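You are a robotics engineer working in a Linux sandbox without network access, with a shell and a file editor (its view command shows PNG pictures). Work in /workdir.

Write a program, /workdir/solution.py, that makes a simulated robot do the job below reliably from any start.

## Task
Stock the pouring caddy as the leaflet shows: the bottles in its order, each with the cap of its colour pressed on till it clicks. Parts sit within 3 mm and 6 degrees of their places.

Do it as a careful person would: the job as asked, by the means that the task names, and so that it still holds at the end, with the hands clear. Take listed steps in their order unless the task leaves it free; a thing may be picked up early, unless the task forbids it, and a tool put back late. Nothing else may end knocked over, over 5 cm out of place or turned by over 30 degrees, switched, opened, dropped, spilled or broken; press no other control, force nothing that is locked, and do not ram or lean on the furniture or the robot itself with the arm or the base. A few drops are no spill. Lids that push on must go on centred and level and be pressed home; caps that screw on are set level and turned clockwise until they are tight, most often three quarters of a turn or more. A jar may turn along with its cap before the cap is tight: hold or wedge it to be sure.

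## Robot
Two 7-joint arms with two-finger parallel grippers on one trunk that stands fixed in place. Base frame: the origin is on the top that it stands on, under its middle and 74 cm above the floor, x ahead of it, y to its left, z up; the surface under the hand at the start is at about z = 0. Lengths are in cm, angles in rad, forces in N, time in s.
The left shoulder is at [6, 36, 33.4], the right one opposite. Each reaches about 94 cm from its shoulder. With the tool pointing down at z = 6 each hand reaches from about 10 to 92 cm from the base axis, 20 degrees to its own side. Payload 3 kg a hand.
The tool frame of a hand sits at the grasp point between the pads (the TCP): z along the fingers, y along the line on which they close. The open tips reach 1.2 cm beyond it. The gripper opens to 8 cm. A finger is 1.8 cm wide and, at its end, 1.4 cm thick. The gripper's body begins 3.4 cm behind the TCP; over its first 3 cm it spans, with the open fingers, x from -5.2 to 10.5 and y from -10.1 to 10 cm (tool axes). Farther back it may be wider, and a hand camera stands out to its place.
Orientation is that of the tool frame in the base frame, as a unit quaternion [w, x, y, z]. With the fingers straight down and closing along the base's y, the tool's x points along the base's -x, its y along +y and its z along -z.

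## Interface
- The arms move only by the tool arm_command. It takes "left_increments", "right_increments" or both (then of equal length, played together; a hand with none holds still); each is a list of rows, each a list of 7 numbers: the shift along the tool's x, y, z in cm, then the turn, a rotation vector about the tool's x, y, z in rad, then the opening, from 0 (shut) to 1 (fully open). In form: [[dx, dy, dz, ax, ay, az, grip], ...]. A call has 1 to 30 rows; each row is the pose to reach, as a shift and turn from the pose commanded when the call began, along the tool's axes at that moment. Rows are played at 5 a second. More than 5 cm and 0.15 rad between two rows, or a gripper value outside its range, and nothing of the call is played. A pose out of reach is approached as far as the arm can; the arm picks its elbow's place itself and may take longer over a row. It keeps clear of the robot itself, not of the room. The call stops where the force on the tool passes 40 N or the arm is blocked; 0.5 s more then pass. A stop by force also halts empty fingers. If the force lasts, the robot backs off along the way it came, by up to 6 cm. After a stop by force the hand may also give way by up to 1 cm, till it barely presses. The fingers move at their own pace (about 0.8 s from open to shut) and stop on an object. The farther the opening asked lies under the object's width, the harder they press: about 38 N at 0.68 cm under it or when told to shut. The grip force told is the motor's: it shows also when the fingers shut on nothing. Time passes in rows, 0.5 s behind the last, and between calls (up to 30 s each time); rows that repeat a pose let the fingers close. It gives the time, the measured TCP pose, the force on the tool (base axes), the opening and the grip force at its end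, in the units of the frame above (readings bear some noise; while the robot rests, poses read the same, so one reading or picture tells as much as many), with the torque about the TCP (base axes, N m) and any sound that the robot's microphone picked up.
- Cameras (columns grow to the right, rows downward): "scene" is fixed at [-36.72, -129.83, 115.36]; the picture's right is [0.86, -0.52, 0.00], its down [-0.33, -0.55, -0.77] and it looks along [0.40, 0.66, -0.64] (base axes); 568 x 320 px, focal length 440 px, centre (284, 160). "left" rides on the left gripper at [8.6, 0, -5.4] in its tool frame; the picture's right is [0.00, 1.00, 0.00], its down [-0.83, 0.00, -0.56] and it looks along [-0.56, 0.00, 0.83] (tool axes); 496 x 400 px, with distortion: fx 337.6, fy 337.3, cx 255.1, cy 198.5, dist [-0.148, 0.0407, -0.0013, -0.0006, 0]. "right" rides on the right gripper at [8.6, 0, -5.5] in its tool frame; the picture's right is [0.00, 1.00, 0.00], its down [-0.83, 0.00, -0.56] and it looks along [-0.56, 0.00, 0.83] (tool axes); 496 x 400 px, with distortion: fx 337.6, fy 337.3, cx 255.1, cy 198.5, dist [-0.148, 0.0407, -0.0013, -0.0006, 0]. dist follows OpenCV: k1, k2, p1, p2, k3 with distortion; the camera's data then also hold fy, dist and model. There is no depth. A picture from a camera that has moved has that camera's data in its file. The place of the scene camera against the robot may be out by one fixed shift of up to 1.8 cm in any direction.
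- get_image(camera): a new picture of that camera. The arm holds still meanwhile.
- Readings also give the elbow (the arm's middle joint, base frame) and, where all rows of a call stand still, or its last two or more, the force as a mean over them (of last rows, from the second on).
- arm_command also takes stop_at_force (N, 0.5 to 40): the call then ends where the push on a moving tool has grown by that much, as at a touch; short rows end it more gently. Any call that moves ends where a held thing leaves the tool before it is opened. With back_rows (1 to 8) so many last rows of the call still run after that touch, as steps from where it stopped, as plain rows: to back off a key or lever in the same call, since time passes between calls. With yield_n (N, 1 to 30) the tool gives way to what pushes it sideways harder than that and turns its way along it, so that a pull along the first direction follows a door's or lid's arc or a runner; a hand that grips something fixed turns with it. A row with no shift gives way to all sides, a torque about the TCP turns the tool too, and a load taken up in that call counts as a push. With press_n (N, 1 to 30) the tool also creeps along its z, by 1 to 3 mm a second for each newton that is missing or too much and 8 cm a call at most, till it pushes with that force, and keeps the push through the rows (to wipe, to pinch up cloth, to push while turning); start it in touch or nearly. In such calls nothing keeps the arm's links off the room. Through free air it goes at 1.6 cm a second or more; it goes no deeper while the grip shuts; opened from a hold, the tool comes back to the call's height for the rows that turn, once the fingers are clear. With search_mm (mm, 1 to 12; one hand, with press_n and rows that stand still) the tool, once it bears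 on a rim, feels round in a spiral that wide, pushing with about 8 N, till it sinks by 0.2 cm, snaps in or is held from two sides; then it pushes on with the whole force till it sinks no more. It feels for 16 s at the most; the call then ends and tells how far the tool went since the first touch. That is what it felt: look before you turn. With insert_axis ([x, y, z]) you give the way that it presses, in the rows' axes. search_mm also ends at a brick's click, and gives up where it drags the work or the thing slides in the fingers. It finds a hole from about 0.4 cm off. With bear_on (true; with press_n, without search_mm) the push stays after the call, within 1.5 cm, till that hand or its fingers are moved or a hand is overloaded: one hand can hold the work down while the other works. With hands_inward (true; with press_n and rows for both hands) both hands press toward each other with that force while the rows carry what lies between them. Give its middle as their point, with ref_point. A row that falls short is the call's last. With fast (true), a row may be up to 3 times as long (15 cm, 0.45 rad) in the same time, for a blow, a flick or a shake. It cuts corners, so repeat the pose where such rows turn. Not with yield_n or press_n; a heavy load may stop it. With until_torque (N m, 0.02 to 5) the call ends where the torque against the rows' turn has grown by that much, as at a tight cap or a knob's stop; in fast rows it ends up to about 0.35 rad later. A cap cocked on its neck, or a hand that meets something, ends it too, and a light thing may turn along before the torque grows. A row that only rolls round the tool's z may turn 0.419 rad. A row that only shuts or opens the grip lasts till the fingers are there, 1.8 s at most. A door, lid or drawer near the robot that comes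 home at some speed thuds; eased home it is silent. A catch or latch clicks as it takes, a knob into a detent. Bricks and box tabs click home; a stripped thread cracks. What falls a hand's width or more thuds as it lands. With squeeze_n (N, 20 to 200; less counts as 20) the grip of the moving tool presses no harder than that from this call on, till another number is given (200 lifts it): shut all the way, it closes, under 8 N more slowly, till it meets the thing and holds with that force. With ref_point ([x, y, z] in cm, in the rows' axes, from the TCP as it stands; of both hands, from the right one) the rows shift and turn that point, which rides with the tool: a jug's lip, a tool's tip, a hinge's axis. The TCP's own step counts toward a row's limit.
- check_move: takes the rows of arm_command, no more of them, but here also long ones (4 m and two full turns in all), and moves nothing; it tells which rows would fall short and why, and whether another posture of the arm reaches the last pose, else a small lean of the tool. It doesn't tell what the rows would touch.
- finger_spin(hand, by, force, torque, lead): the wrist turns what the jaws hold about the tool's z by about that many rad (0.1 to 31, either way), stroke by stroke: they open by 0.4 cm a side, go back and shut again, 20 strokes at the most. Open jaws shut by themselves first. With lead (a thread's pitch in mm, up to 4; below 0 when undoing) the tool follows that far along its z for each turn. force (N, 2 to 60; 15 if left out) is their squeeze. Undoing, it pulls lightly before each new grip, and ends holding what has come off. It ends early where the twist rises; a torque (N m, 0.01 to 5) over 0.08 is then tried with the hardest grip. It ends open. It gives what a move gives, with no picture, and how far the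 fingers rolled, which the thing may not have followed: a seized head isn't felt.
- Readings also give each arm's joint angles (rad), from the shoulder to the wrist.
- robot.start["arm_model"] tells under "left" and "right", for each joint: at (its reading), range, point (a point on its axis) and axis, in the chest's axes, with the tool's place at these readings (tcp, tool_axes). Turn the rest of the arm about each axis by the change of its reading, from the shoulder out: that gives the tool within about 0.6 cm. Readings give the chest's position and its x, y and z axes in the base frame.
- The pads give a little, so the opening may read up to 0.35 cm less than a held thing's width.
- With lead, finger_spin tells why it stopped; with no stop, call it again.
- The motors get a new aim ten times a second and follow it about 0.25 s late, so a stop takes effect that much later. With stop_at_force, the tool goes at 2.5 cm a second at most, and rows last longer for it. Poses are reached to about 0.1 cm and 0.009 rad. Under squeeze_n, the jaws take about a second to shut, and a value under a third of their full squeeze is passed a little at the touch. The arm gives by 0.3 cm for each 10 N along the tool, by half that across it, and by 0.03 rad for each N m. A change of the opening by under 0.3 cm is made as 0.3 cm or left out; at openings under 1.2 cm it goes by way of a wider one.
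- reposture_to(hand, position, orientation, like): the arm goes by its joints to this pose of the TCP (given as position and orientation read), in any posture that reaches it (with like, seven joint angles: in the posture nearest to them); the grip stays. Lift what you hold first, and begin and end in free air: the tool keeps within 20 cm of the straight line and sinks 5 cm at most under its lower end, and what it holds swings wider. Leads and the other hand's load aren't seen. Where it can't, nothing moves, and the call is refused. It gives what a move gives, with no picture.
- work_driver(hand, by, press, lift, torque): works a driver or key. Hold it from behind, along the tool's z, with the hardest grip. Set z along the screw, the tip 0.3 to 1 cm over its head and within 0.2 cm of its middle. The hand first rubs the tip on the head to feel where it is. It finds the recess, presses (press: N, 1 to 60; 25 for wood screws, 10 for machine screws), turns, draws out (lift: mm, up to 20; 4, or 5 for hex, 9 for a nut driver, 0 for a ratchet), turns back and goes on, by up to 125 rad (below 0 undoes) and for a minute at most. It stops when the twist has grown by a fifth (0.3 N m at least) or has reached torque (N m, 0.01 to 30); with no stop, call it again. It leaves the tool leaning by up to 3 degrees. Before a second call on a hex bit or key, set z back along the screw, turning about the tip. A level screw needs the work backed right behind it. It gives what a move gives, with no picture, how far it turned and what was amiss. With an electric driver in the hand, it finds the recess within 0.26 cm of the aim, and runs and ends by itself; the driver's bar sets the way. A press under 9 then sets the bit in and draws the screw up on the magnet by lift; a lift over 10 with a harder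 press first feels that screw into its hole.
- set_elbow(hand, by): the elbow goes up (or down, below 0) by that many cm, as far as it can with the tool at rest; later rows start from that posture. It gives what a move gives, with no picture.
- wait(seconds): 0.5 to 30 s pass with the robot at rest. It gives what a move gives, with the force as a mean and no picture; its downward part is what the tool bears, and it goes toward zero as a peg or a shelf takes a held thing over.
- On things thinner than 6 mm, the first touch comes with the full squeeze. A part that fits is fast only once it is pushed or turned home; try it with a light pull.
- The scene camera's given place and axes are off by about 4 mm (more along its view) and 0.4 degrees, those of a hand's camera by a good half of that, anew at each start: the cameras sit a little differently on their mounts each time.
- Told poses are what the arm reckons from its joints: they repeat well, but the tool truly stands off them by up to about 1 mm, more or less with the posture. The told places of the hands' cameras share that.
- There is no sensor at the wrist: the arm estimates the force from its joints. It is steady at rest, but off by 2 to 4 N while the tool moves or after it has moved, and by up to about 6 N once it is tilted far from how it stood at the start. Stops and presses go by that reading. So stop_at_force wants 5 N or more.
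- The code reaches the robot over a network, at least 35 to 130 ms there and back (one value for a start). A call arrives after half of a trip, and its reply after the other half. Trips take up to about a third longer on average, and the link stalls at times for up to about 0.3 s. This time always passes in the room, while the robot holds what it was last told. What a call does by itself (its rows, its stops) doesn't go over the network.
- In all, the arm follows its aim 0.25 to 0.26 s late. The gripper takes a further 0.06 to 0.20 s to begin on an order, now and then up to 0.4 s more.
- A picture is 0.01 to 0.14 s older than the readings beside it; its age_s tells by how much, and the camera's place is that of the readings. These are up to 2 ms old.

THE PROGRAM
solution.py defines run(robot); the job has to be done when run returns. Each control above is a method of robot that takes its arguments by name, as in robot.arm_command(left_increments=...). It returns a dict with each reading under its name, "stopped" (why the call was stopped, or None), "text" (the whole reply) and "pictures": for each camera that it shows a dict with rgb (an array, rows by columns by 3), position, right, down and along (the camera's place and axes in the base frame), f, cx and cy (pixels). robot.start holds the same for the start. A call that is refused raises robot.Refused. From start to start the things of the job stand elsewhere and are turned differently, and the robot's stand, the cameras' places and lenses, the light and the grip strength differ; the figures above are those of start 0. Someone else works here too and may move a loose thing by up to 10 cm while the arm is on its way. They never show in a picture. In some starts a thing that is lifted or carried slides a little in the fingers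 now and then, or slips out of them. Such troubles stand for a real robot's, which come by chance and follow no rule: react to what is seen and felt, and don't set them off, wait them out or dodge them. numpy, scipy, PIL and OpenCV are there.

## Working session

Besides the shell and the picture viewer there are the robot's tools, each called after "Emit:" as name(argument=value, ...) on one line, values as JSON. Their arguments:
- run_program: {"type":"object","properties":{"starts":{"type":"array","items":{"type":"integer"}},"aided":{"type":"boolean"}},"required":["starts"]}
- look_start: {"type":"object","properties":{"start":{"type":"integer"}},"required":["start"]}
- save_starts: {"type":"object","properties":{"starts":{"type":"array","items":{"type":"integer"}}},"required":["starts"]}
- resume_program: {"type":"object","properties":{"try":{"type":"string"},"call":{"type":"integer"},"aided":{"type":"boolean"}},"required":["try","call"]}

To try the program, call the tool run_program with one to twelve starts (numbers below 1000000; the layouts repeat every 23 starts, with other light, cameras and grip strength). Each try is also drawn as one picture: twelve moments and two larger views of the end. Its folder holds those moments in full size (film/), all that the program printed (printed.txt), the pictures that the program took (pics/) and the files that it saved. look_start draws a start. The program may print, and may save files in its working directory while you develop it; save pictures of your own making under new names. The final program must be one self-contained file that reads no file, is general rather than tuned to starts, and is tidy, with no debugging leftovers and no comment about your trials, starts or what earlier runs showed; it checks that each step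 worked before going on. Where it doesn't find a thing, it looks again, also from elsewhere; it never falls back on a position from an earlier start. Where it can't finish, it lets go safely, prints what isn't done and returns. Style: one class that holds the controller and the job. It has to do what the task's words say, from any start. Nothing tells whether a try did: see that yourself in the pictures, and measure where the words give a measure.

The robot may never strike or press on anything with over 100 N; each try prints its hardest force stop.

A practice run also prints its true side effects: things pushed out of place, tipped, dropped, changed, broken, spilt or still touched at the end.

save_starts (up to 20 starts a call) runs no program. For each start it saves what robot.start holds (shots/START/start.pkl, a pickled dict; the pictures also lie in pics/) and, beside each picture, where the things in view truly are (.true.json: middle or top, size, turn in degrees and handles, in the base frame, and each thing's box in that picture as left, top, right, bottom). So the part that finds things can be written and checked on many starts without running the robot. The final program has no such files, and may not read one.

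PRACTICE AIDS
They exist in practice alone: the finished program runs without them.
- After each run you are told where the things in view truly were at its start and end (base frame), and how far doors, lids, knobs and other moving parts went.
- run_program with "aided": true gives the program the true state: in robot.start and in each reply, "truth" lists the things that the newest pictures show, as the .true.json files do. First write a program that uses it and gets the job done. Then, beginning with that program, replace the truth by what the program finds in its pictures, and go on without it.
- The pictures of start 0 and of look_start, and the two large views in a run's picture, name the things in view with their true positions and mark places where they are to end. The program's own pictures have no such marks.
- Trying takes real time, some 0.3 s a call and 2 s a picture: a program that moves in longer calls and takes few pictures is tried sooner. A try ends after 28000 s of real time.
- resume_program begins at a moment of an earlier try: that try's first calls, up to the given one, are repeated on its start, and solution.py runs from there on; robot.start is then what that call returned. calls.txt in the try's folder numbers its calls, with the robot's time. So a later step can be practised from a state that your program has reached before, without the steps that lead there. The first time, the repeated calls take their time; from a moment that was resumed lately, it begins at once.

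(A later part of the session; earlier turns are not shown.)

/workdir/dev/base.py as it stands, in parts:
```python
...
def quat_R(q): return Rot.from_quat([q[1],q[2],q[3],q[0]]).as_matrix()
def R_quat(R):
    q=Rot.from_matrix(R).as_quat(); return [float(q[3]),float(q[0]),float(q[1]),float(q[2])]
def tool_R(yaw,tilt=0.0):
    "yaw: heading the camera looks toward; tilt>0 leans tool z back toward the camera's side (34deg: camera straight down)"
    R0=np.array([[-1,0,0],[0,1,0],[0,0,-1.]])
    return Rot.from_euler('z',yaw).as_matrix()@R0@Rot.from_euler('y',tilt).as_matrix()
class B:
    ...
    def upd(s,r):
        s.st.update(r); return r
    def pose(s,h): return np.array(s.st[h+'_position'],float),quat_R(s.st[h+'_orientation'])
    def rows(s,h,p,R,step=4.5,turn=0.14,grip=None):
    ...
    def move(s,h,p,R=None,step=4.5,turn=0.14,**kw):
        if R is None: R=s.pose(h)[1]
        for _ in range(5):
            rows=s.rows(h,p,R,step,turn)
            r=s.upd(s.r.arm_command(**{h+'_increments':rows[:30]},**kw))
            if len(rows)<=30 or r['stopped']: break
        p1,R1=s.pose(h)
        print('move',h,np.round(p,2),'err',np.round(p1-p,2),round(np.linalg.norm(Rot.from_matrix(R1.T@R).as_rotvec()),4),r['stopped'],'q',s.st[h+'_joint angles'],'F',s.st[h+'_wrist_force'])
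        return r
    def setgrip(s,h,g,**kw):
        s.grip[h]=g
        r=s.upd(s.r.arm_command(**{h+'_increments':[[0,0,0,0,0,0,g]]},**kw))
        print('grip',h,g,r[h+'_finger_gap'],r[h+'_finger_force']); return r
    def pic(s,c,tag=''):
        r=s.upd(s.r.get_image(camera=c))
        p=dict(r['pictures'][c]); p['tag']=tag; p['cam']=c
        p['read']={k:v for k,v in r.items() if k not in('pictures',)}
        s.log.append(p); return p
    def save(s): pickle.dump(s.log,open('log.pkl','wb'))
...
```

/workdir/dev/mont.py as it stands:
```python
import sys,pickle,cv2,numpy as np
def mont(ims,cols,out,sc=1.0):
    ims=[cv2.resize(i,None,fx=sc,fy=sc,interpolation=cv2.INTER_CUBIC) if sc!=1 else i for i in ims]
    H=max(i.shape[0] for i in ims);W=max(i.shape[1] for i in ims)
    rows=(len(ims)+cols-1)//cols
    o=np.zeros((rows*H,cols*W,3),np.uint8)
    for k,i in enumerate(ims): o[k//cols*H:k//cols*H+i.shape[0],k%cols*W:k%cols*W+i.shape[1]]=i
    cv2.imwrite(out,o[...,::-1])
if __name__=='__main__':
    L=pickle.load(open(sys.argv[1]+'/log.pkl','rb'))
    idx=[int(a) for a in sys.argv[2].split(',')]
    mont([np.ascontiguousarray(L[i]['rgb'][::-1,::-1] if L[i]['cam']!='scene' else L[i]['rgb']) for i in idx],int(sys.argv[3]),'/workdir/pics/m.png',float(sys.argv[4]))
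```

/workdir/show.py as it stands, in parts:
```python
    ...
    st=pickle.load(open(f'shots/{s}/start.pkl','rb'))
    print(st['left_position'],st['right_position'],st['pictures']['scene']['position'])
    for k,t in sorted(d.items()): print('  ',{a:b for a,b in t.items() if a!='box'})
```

View /workdir/pics/m2.png

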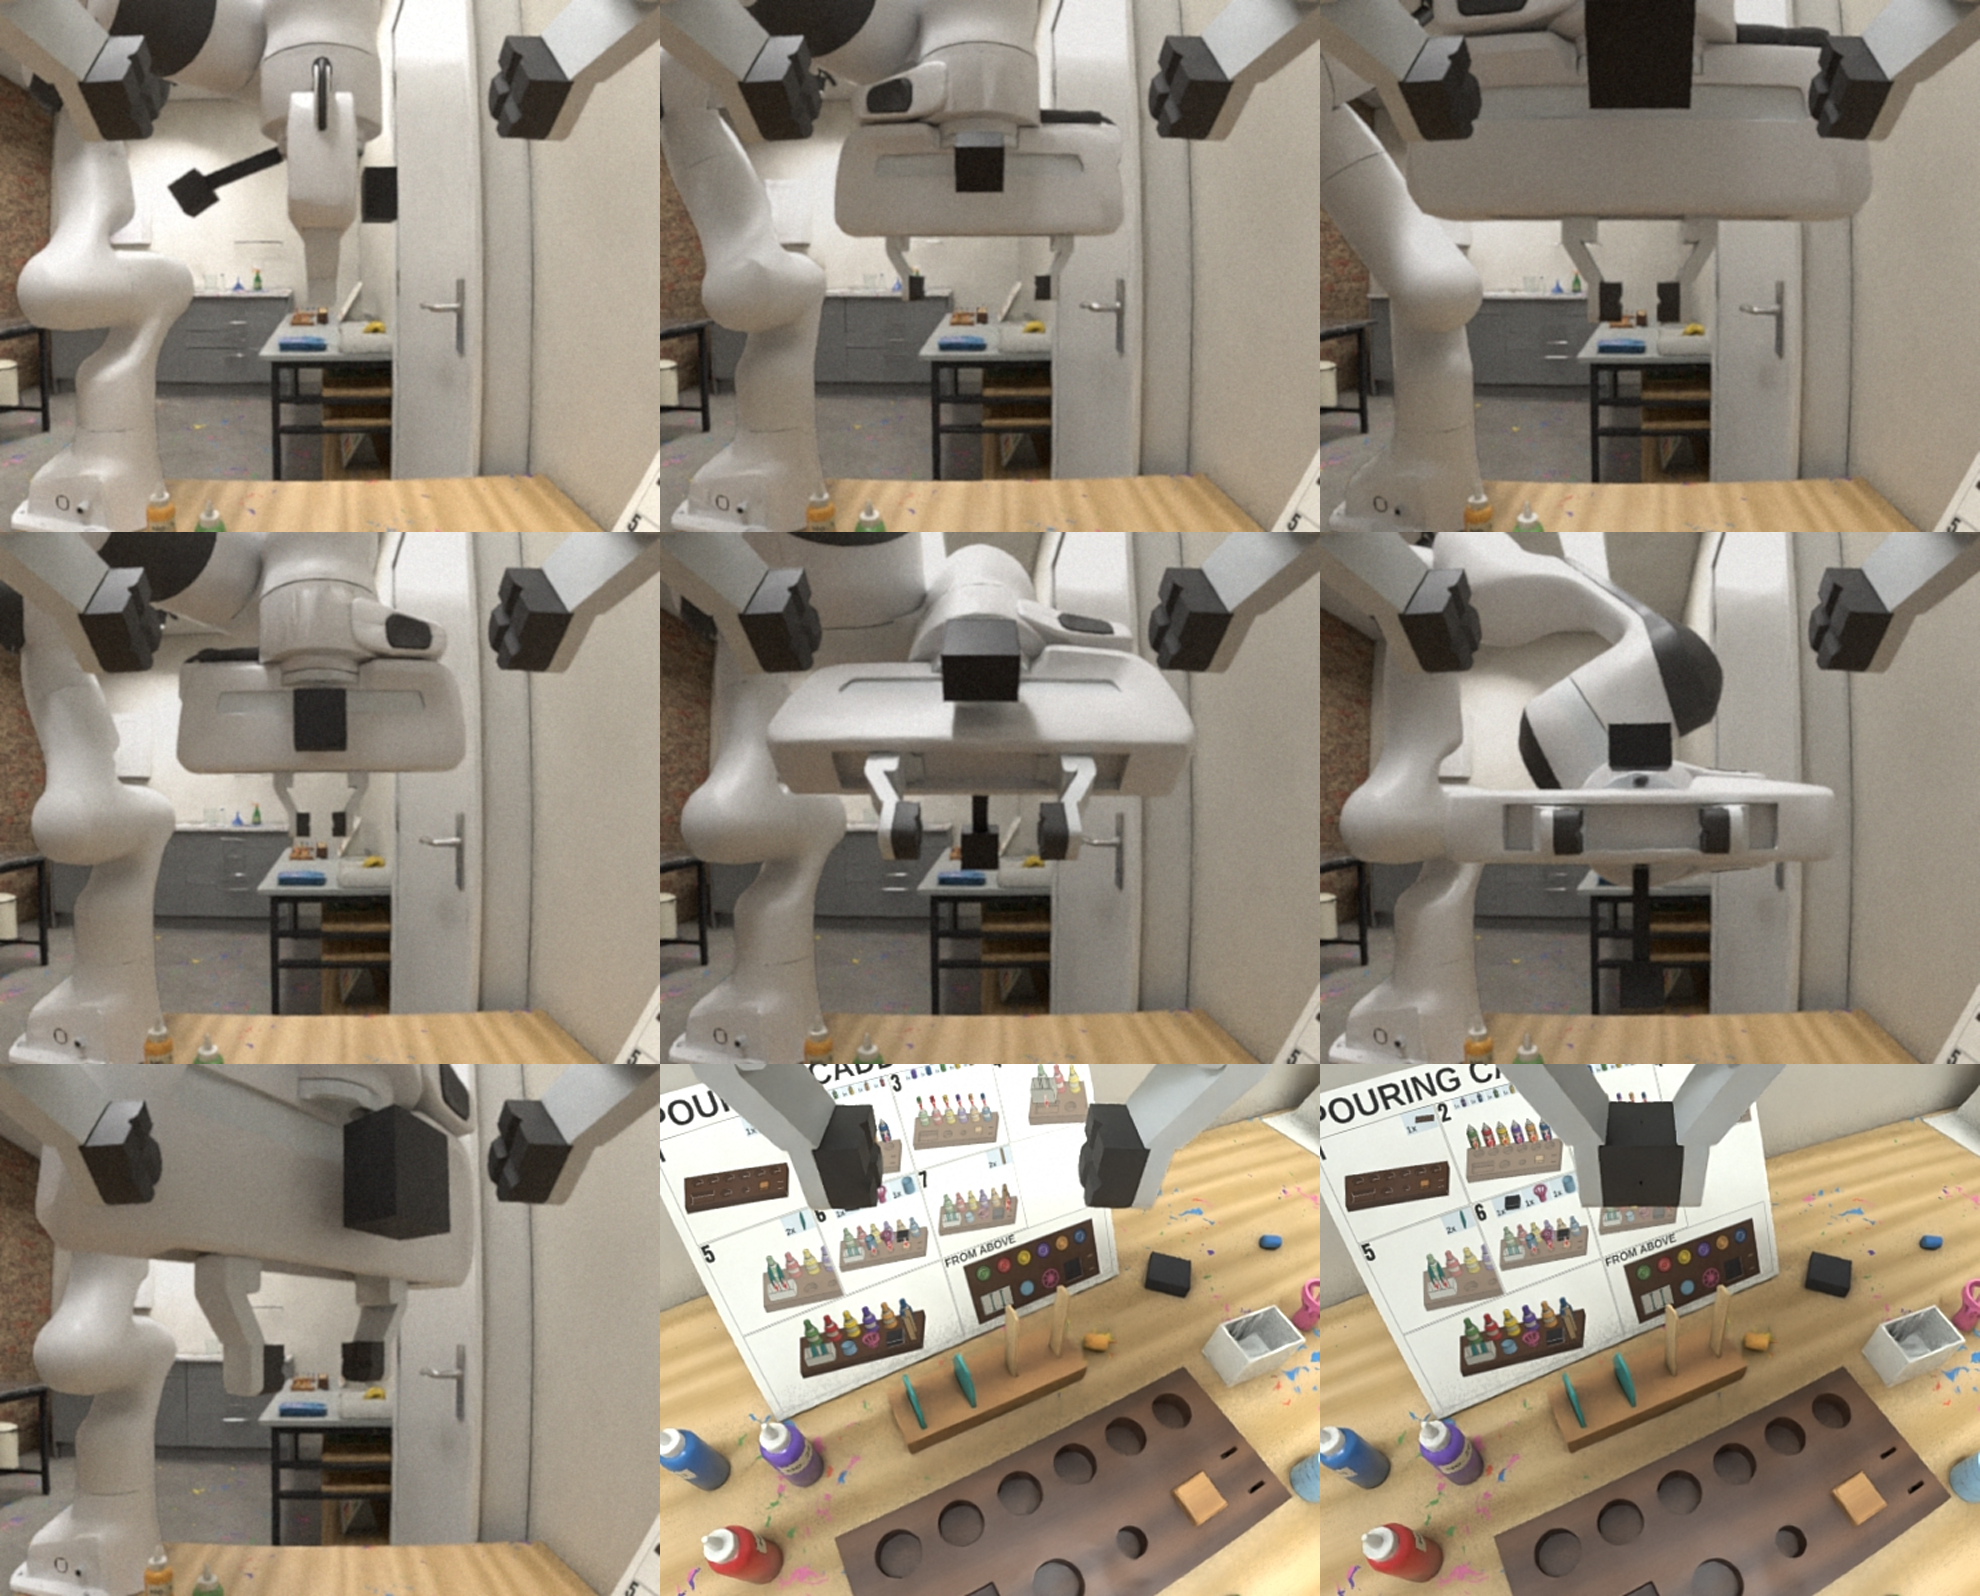

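View /workdir/pics/m.png

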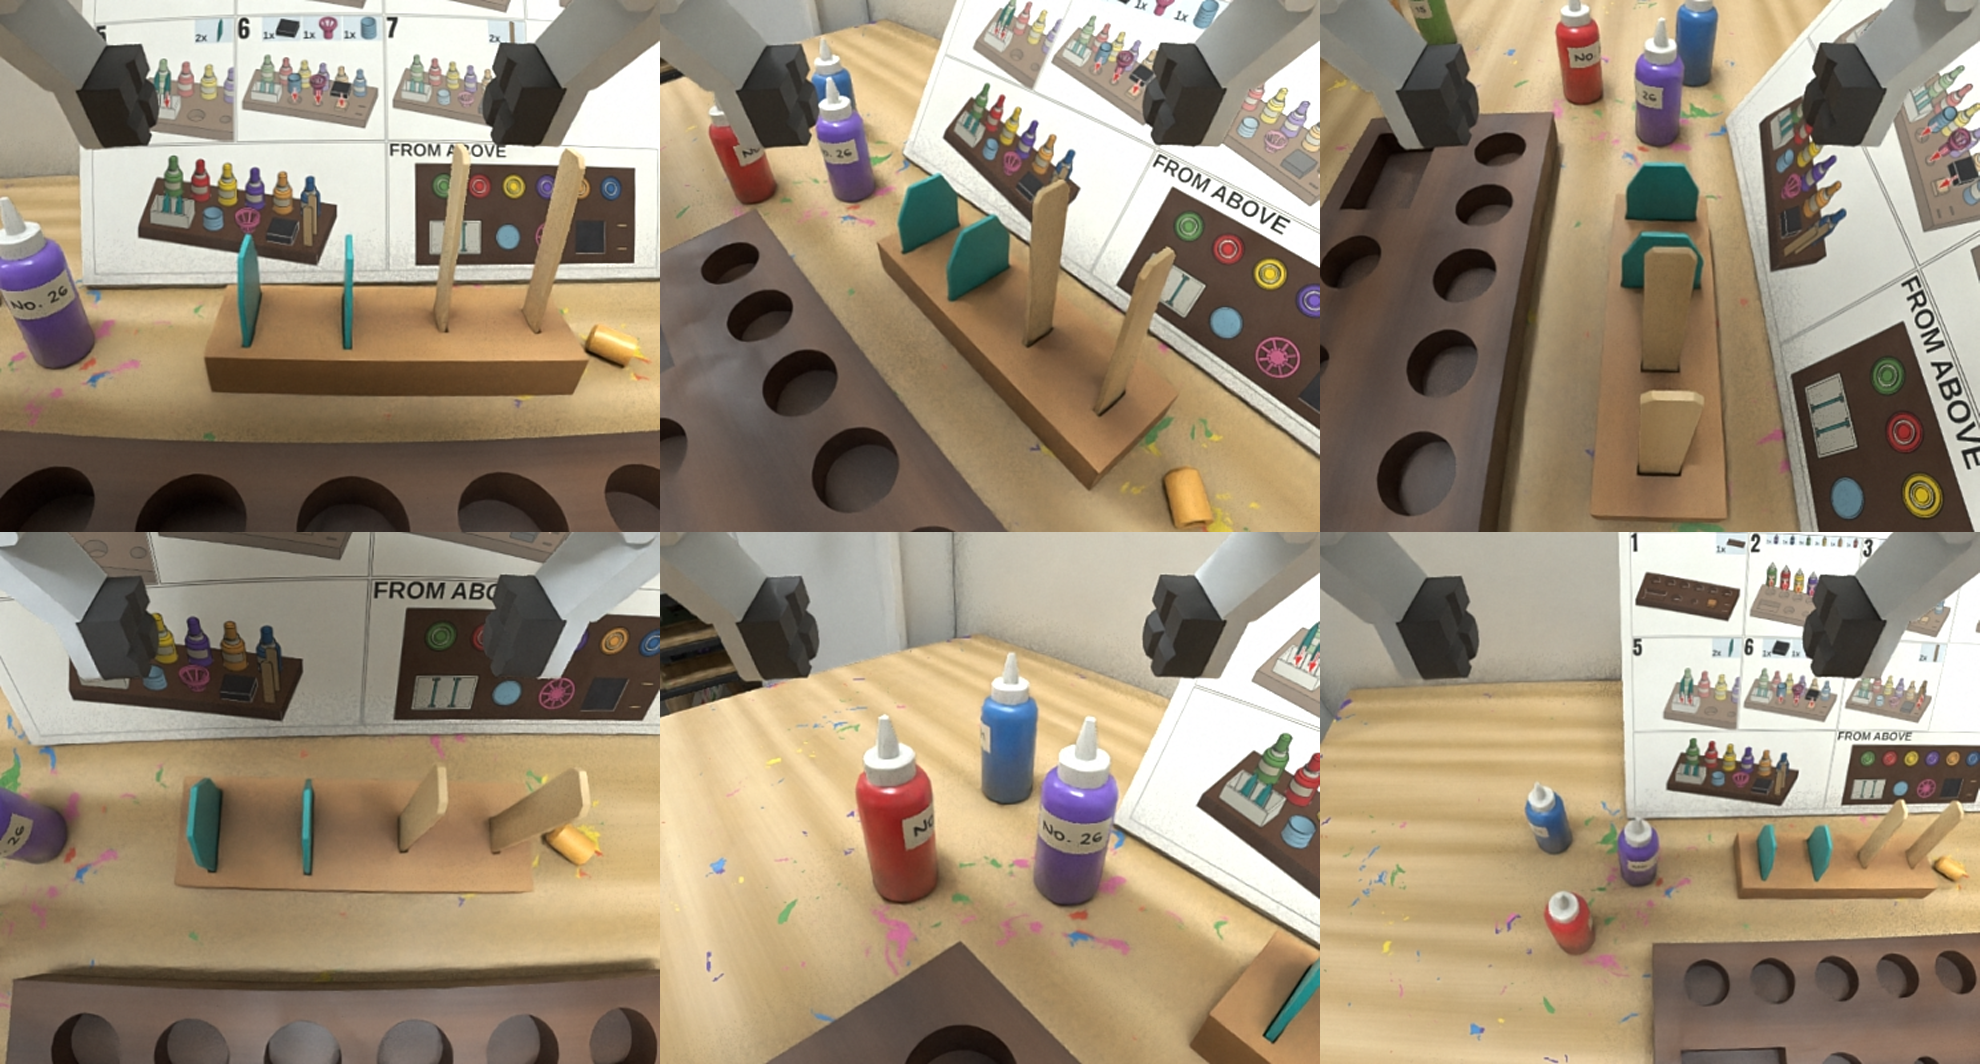

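```bash
cd /workdir
cat > dev/kin.py <<'E'
import numpy as np
from scipy.spatial.transform import Rotation as Rot
def rz(a):
    a=np.asarray(a,float); c,s=np.cos(a),np.sin(a); R=np.zeros(a.shape+(3,3))
    R[...,0,0]=R[...,1,1]=c; R[...,0,1]=-s; R[...,1,0]=s; R[...,2,2]=1; return R
RXP=np.array([[1,0,0],[0,0,-1],[0,1,0.]]); RXM=RXP.T
TW=[np.eye(3),RXM,RXP,RXP,RXM,RXP,RXP]
OFF=np.array([[0,0,33.3],[0,0,0],[0,-31.6,0],[8.25,0,0],[-8.25,38.4,0],[0,0,0],[8.8,0,0]])
SIGN={'left':np.array([-1,1,-1,-1,-1,-1,-1.]),'right':np.array([1,1,1,-1,1,-1,1.])}
ZERO={'left':np.array([0,0,0,0,0,np.pi,-np.pi/4]),'right':np.array([0,0,0,0,0,np.pi,np.pi/4])}
MOUNT={'left':rz(np.pi-np.pi/4+np.pi/2),'right':rz(np.pi-np.pi/4)}
BASE={'left':np.array([6,36,0.1]),'right':np.array([6,-36,0.1])}
def fk(h,q):
    q=np.atleast_2d(q)*SIGN[h]+ZERO[h]; R=np.tile(np.eye(3),(len(q),1,1)); p=np.tile(BASE[h],(len(q),1)); Rs=[R];ps=[p]
    for i in range(7):
        p=p+R@OFF[i]; R=R@TW[i]@rz(q[:,i]); Rs.append(R); ps.append(p)
    Rs.append(R@MOUNT[h]); ps.append(p+R[:,:,2]*21.04)
    return np.stack(Rs,1),np.stack(ps,1)
E
cat > dev/t1.py <<'E'
import sys; sys.path.insert(0,'/workdir/dev')
from kin import *; from base import *
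import pickle,cv2
from mont import mont
L=pickle.load(open('runs/004_start0/log.pkl','rb'))
for p in L[::2]:
    r=p['read']
    for h in ('left','right'):
        R,P=fk(h,r[h+'_joint angles']); Rm=quat_R(r[h+'_orientation'])
        print(h,np.round(Rm.T@(P[0,-1]-r[h+'_position']),2),np.round(Rot.from_matrix(Rm.T@R[0,-1]).as_rotvec(),3),np.round(P[0,4]-r[h+'_elbow'],2),end=' | ')
    h=p['cam'];Rm=quat_R(r[h+'_orientation']);Rc=np.stack([p['right'],p['down'],p['along']],1)
    print(h,np.round(Rm.T@(p['position']-r[h+'_position']),3),np.round((Rm.T@Rc)[:,2],4))
def proj(p,X):
    Rc=np.stack([p['right'],p['down'],p['along']],1); c=(np.asarray(X,float)-p['position'])@Rc
    return cv2.projectPoints(c.reshape(-1,3),np.zeros(3),np.zeros(3),np.array([[p['f'],0,p['cx']],[0,p['fy'],p['cy']],[0,0,1]]),p['dist'])[0][:,0]
# rectify onto tool planes
ims=[]
for i,ax,off,(u0,u1,v0,v1),sc in[(0,0,0,(-8,13,-20,3),36),(3,1,0,(-13,13,-20,3),36)]:
    p=L[i];r=p['read'];Rm=quat_R(r['left_orientation']);t=np.array(r['left_position'])
    U,V=np.meshgrid(np.arange(u0,u1,1/sc),np.arange(v0,v1,1/sc));X=np.zeros(U.shape+(3,));X[...,ax]=U;X[...,2]=V;X[...,1-ax]=off
    uv=proj(p,X.reshape(-1,3)@Rm.T+t).reshape(U.shape+(2,)).astype(np.float32)
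    im=cv2.remap(p['rgb'],uv[...,0],uv[...,1],cv2.INTER_CUBIC)
    for u in range(u0,u1):
        if u%2==0: cv2.line(im,((u-u0)*sc,0),((u-u0)*sc,2000),(0,255,0),1);cv2.putText(im,str(u),((u-u0)*sc,15),0,.5,(255,0,0))
    for v in range(v0,v1):
        if v%2==0: cv2.line(im,(0,(v-v0)*sc),(2000,(v-v0)*sc),(0,255,0),1);cv2.putText(im,str(v),(0,(v-v0)*sc),0,.5,(255,0,0))
    ims.append(im)
a=L[8]['rgb'][::-1,::-1][10:130,80:400]
b=L[5]['rgb'][::-1,::-1][180:260,140:340]
mont([np.hstack(ims),np.hstack([cv2.resize(a,None,fx=3.5,fy=3.5,interpolation=cv2.INTER_CUBIC),cv2.resize(b,(1050,420),interpolation=cv2.INTER_CUBIC)[:,:600]])],1,'pics/m.png')
im=cv2.imread('pics/m.png')[:1260];cv2.imwrite('pics/m.png',(255*(im/255)**.7).astype(np.uint8))
E
python3 dev/t1.py
```

```text
Traceback (most recent call last):
  File "/workdir/dev/t1.py", line 9, in <module>
    R,P=fk(h,r[h+'_joint angles']); Rm=quat_R(r[h+'_orientation'])
             ~^^^^^^^^^^^^^^^^^^^
KeyError: 'left_joint angles'
```

View /workdir/pics/m.png

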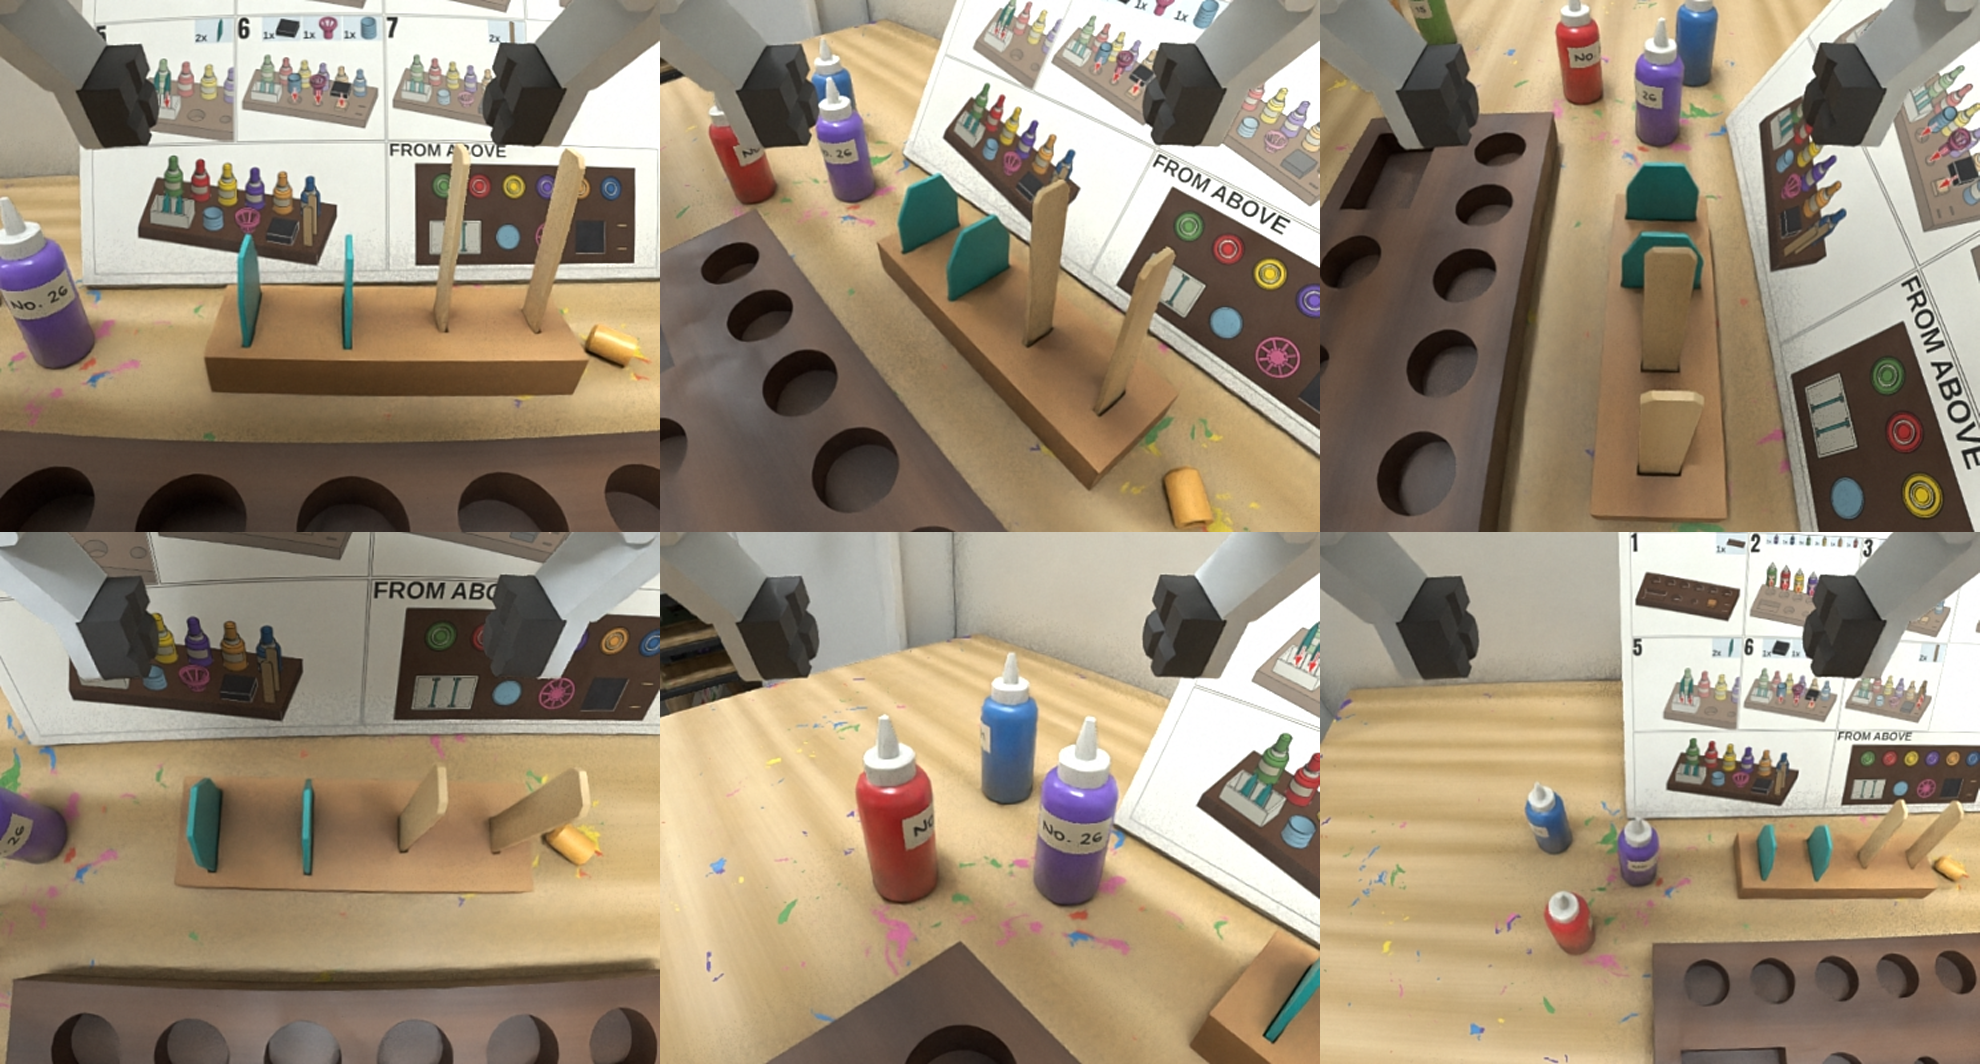

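```bash
cd /workdir; sed -i "s/p\['read'\]={k:v for k,v in r.items() if k not in('pictures',)}/p['read']={k:v for k,v in s.st.items() if k not in('pictures','arm_model')}/" dev/base.py
python3 - <<'E'
s=open('/workdir/dev/t1.py').read()
s=s.replace("for p in L[::2]:\n    r=p['read']","for k in range(0,23,3):\n    r=pickle.load(open(f'shots/{k}/start.pkl','rb'));p=r['pictures']['left'];p['cam']='left'")
s=s.replace("p=L[i];r=p['read'];Rm=quat_R(r['left_orientation']);t=np.array(r['left_position'])","p=L[i];Rm=tool_R([0,-np.pi/2][i>0]);t=np.array([[36.08,5.05,35.02],[36.06,5.01,34.88]][i>0])")
open('/workdir/dev/t1.py','w').write(s)
E
python3 dev/t1.py; python3 -c "
import pickle
print(pickle.load(open('/workdir/runs/004_start0/log.pkl','rb'))[0]['read'])"
```

```text
left [-0.   -0.01  0.3 ] [ 0.001 -0.001  0.001] [ 0.03 -0.    0.04] | right [ 0.08 -0.04  0.4 ] [-0.     0.002  0.001] [-0.    0.04 -0.04] | left [ 8.55e+00 -3.00e-03 -5.57e+00] [-0.5622  0.0011  0.8269]
left [0.03 0.01 0.43] [0.    0.001 0.   ] [ 0.02 -0.02  0.03] | right [0.02 0.04 0.29] [-0.001 -0.002 -0.001] [-0.07 -0.01  0.02] | left [ 8.59  0.   -5.52] [-5.633e-01  7.000e-04  8.262e-01]
left [-0.04  0.01  0.33] [-0.001 -0.001 -0.   ] [ 0.07 -0.06  0.03] | right [0.02 0.01 0.29] [-0.    -0.    -0.002] [-0.    0.01 -0.01] | left [ 8.569  0.033 -5.537] [-0.5642  0.0022  0.8256]
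left [-0.    0.02  0.33] [-0.001  0.    -0.001] [-0.01  0.01  0.03] | right [-0.07 -0.06  0.36] [ 0.    -0.     0.001] [-0.03 -0.02  0.  ] | left [ 8.52  -0.033 -5.57 ] [-0.5622  0.0009  0.827 ]
left [0.04 0.05 0.33] [-0.     0.    -0.001] [-0.   -0.04 -0.03] | right [0.03 0.02 0.29] [0.    0.    0.001] [-0.04 -0.03 -0.02] | left [ 8.56  0.01 -5.54] [-5.629e-01  1.000e-04  8.265e-01]
left [-0.05  0.01  0.24] [ 0.001 -0.001 -0.002] [ 0.04 -0.   -0.03] | right [-0.01 -0.05  0.32] [ 0.001 -0.001  0.003] [0.03 0.01 0.04] | left [ 8.589  0.01  -5.547] [-0.561   0.0011  0.8277]
left [-0.    0.04  0.35] [-0.     0.001 -0.001] [-0.   -0.01 -0.04] | right [0.02 0.02 0.33] [-0.002 -0.    -0.001] [-0.02 -0.01  0.02] | left [ 8.55  0.   -5.56] [-0.5622  0.      0.827 ]
left [-0.03 -0.    0.3 ] [ 0.    -0.002 -0.001] [ 0.03 -0.01 -0.01] | right [0.03 0.01 0.32] [-0.001 -0.     0.   ] [-0.07  0.06 -0.  ] | left [ 8.61 -0.03 -5.5 ] [-5.630e-01 -8.000e-04  8.265e-01]
{'stopped': None, 'text': 'taken', 'taken': ''}
```

View /workdir/pics/m.png

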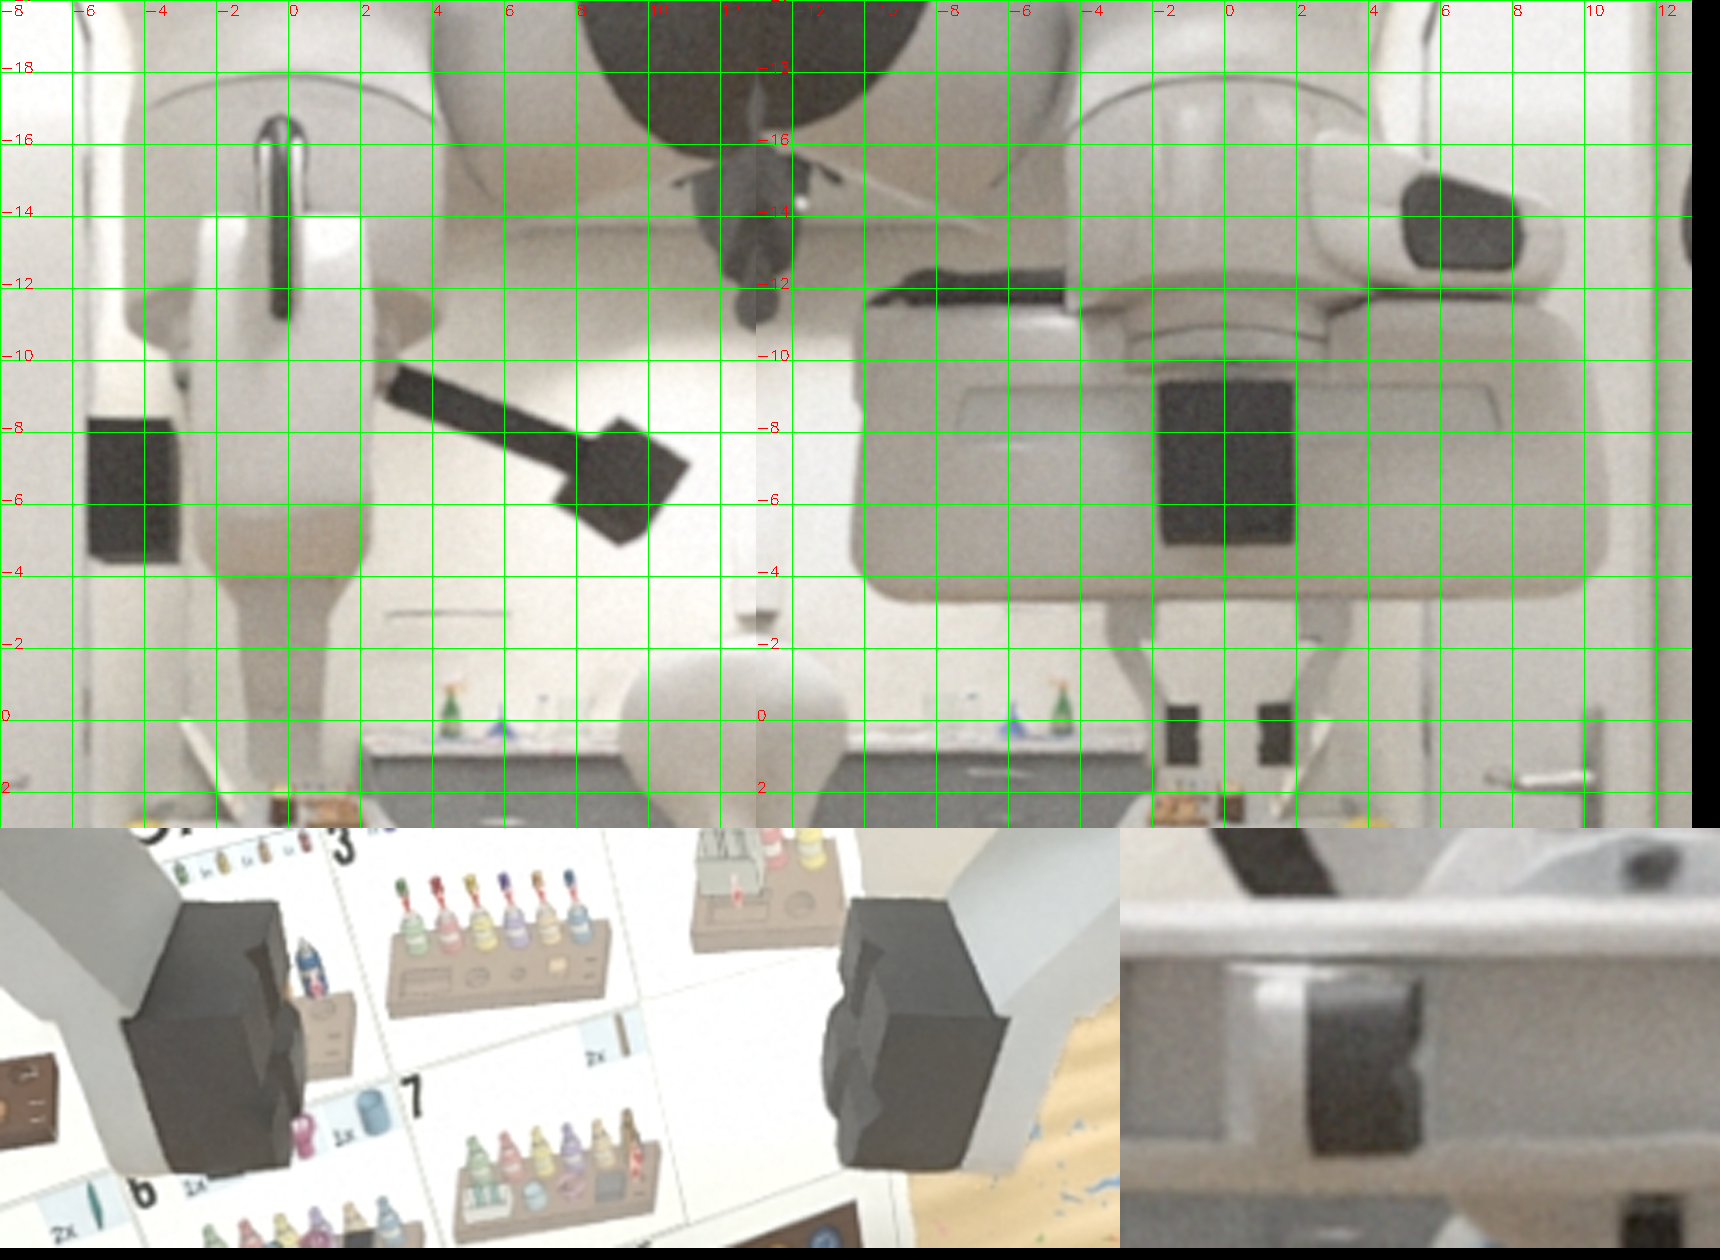

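```bash
cd /workdir; sed -i 's/21.04/20.72/' dev/kin.py
cat dev/base.py dev/kin.py > solution.py; cat >> solution.py <<'E'
import time
def run(robot):
    b=B(robot); d=np.radians
    def rep(h,q):
        R,P=fk(h,q); t=time.time(); c=b.st['clock']
        try: r=b.upd(robot.reposture_to(hand=h,position=P[0,-1].tolist(),orientation=R_quat(R[0,-1]),like=list(map(float,q))))
        except robot.Refused as e: print('refused',e); return
        print('rep',np.round(q,2),'dq',np.round(np.array(r[h+'_joint angles'])-q,3),'dp',np.round(r[h+'_position']-P[0,-1],2),'sim',round(r['clock']-c,1),'real',round(time.time()-t,2),r['stopped'],r['text'].split('clock')[0])
    rep('right',np.array([-.3,-.5,0,2.3,0,1.3,-.3]))
    rep('left',np.array([.6,-.3,0.1,2.2,0,1.2,.7]))
    rep('left',np.array([.3,-.3,0.4,2.2,0.1,1.2,.7]))
    rep('left',np.array([-.4,-.6,1.1,2.2,0.5,1.2,-1.7]))
    p,R=b.pose('left')
    for k in range(2):
        t=time.time();b.move('left',p+[0,0,-12]);b.move('left',p);print(time.time()-t)
    rep('left',np.array([1.6,.6,-1.0,2.2,0.5,1.2,1.7]))
    p,R=b.pose('left')
    b.move('left',p+[0,0,8]);b.move('left',p)
    rep('left',np.array([.6,-.3,0.1,2.2,0,1.2,.7]))
    rep('left',np.array([-2.0,-.3,0.1,2.2,0,1.2,-2.7]))
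    rep('left',np.array([.6,-.3,0.1,2.2,0,1.2,.7]))
    # red bottle
    R=tool_R(d(30))
    b.move('left',[39.9,11,22],R); b.setgrip('left',.6)
    b.move('left',[39.9,11,14],R);t=time.time(); b.pic('left');print('pic',time.time()-t)
    b.move('left',[39.9,11,7.9],R); b.move('left',[39.9,11,7.9],R); b.pic('left')
    r=b.setgrip('left',0); b.pic('left')
    b.move('left',[39.9,11,18],R); r=b.upd(robot.wait(seconds=.5)); print(r['text'])
    R=tool_R(0); w=[30.7+4.2,-13.7+8.25]
    b.move('left',w+[14],R);b.move('left',w+[11.8],R);b.pic('left')
    r=b.move('left',w+[7],R,step=1,stop_at_force=6);print(r['text']);b.pic('left')
    b.setgrip('left',.5); b.move('left',w+[20],R);p=b.pic('left');print([t for t in p['read']['truth'] if 'red' in t['name']])
    b.save()
E
```

```text
(no output)
```

Emit:
run_program(starts=[0], aided=true)

```text
start 0: the program ran to its end; ended at 51 s after 33 calls; force stops 1, the hardest at 40 N; side effects: none; picture: runs/005_start0/film.png
truly, at the start (base frame, cm): pouring caddy middle [30.7, -13.7, 2.1], turned -90.0 degrees; red paint bottle middle [39.9, 11.0, 4.9], turned 43.0 degrees; orange paint bottle middle [15.9, 25.6, 4.9], turned 33.0 degrees; yellow paint bottle middle [11.2, -7.7, 4.9], turned 166.0 degrees; blue paint bottle middle [50.0, 13.9, 4.9], turned -147.0 degrees; purple paint bottle middle [46.5, 5.3, 4.9], turned -58.0 degrees; split cup middle [36.5, -40.5, 2.5], turned -97.0 degrees; cup divider middle [46.3, -6.3, 3.8], turned -92.0 degrees; paint stirrer middle [46.0, -16.1, 6.3], turned -2.0 degrees; cup divider middle [46.2, -11.3, 3.8], turned -92.0 degrees; paint stirrer middle [45.9, -21.1, 6.3], turned -2.0 degrees; measuring cup middle [22.9, -36.1, 2.4], turned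 179.0 degrees; flower strainer middle [36.5, -51.3, 2.7], turned 116.0 degrees; small black canvas middle [49.7, -40.7, 0.9], turned 44.0 degrees; red spout cap middle [17.6, -36.5, 0.9], turned -107.0 degrees; orange spout cap middle [45.7, -26.6, 0.9], turned -130.0 degrees
truly, at the end (base frame, cm): pouring caddy middle [30.7, -13.7, 2.1], turned -90.0 degrees; red paint bottle middle [35.0, -5.5, 6.0], turned 11.0 degrees; yellow paint bottle middle [11.2, -7.7, 4.9], turned 166.0 degrees; blue paint bottle middle [50.0, 13.9, 4.9], turned -147.0 degrees; purple paint bottle middle [46.6, 5.3, 4.9], turned -58.0 degrees; split cup middle [36.5, -40.5, 2.5], turned -97.0 degrees; cup divider middle [46.3, -6.3, 3.8], turned -92.0 degrees; paint stirrer middle [46.0, -16.1, 6.3], turned -2.0 degrees; cup divider middle [46.2, -11.3, 3.8], turned -92.0 degrees; paint stirrer middle [45.9, -21.1, 6.3], turned -2.0 degrees; measuring cup middle [22.9, -36.1, 2.4], turned 179.0 degrees; flower strainer middle [36.5, -51.3, 2.7], turned 116.0 degrees; small black canvas middle [49.7, -40.7, 0.9], turned 44.0 degrees; red spout cap middle [17.6, -36.5, 0.9], turned -107.0 degrees; orange spout cap middle [45.7, -26.6, 0.9], turned -130.0 degrees; yellow spout cap middle [15.4, -46.0, 0.9], turned 176.0 degrees
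]
left_elbow: [9.52, 32.53, 65.68]
right_position: [45.22, -48.11, 44.06]
right_orientation: [0.019, -0.001, 1.0, -0.007]
right_wrist_force: [-0.4, -1.4, -1.7]
right_mean force: [-0.38, -1.34, -1.57]
right_torque: [0.09, 0.0, -0.08]
right_finger_gap: 8.0
right_finger_force: 0.2
right_joint angles: [-0.271, -0.499, -0.024, 2.3, -0.014, 1.3, -0.29]
right_elbow: [-1.58, -34.11, 65.09]
chest position: [-0.01, -0.01, 33.41]
chest axes: [[1.0, 0.0, 0.0], [0.0, 1.0, 0.0], [0.0, 0.0, 1.0]]
stops so far: 1, the hardest at 40 N
move left [34.9  -5.45 14.  ] err [ 0.03 -0.09  0.05] 0.0066 None q [0.604, 0.209, 0.347, 2.381, -0.124, 0.564, 1.049] F [0.7, -1.8, -1.3]
move left [34.9  -5.45 11.8 ] err [0.08 0.03 0.03] 0.0035 None q [0.62, 0.264, 0.325, 2.379, -0.175, 0.518, 1.089] F [0.6, -1.6, -1.0]
move left [34.9  -5.45  7.  ] err [0.06 0.02 4.27] 0.0028 stopped in row 2 (left hand): the force on the tool changed by as much as was asked; the commanded pose now lies on the row's line, as far along as the tool got q [0.623, 0.278, 0.319, 2.379, -0.183, 0.504, 1.094] F [0.8, -2.0, 0.2]
clock: 49.0
left_position: [34.96, -5.43, 11.27]
left_orientation: [0.001, -0.001, 1.0, 0.0]
left_wrist_force: [0.8, -2.0, 0.2]
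left_torque: [-0.02, 0.11, 0.13]
left_finger_gap: 2.2
left_finger_force: 38.0
left_joint angles: [0.623, 0.278, 0.319, 2.379, -0.183, 0.504, 1.094]
left_elbow: [17.6, 24.4, 61.61]
right_position: [45.22, -48.11, 44.06]
right_orientation: [0.019, 0.0, 1.0, -0.007]
right_wrist_force: [-0.5, -1.3, -1.1]
right_torque: [0.1, -0.02, -0.08]
right_finger_gap: 8.0
right_finger_force: 0.0
right_joint angles: [-0.271, -0.499, -0.024, 2.3, -0.014, 1.3, -0.29]
right_elbow: [-1.59, -34.12, 65.09]
left joints allow a turn about the tool's z of: [5.236, -1.047]
chest position: [-0.01, -0.01, 33.41]
chest axes: [[1.0, 0.0, 0.0], [0.0, 1.0, 0.0], [0.0, 0.0, 1.0]]
stops so far: 1, the hardest at 40 N
stopped in row 2 (left hand): the force on the tool changed by as much as was asked; the commanded pose now lies on the row's line, as far along as the tool got
grip left 0.5 4.0 0.0
move left [34.9  -5.45 20.  ] err [-0.03  0.04  0.08] 0.0028 None q [0.586, 0.07, 0.375, 2.363, -0.042, 0.712, 0.995] F [0.1, -1.0, -0.5]
[{'name': 'red paint bottle', 'centre': [35.0, -5.5, 6.0], 'size': [3.6, 3.6, 9.8], 'yaw': 11.0, 'tilt': 0, 'foot_top_z': [1.1, 10.9]}, {'name': 'red spout cap', 'centre': [17.6, -36.5, 0.9], 'size': [1.7, 1.7, 2.4], 'yaw': -107.0, 'tilt': 90, 'foot_top_z': [0.0, 1.7]}]
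```

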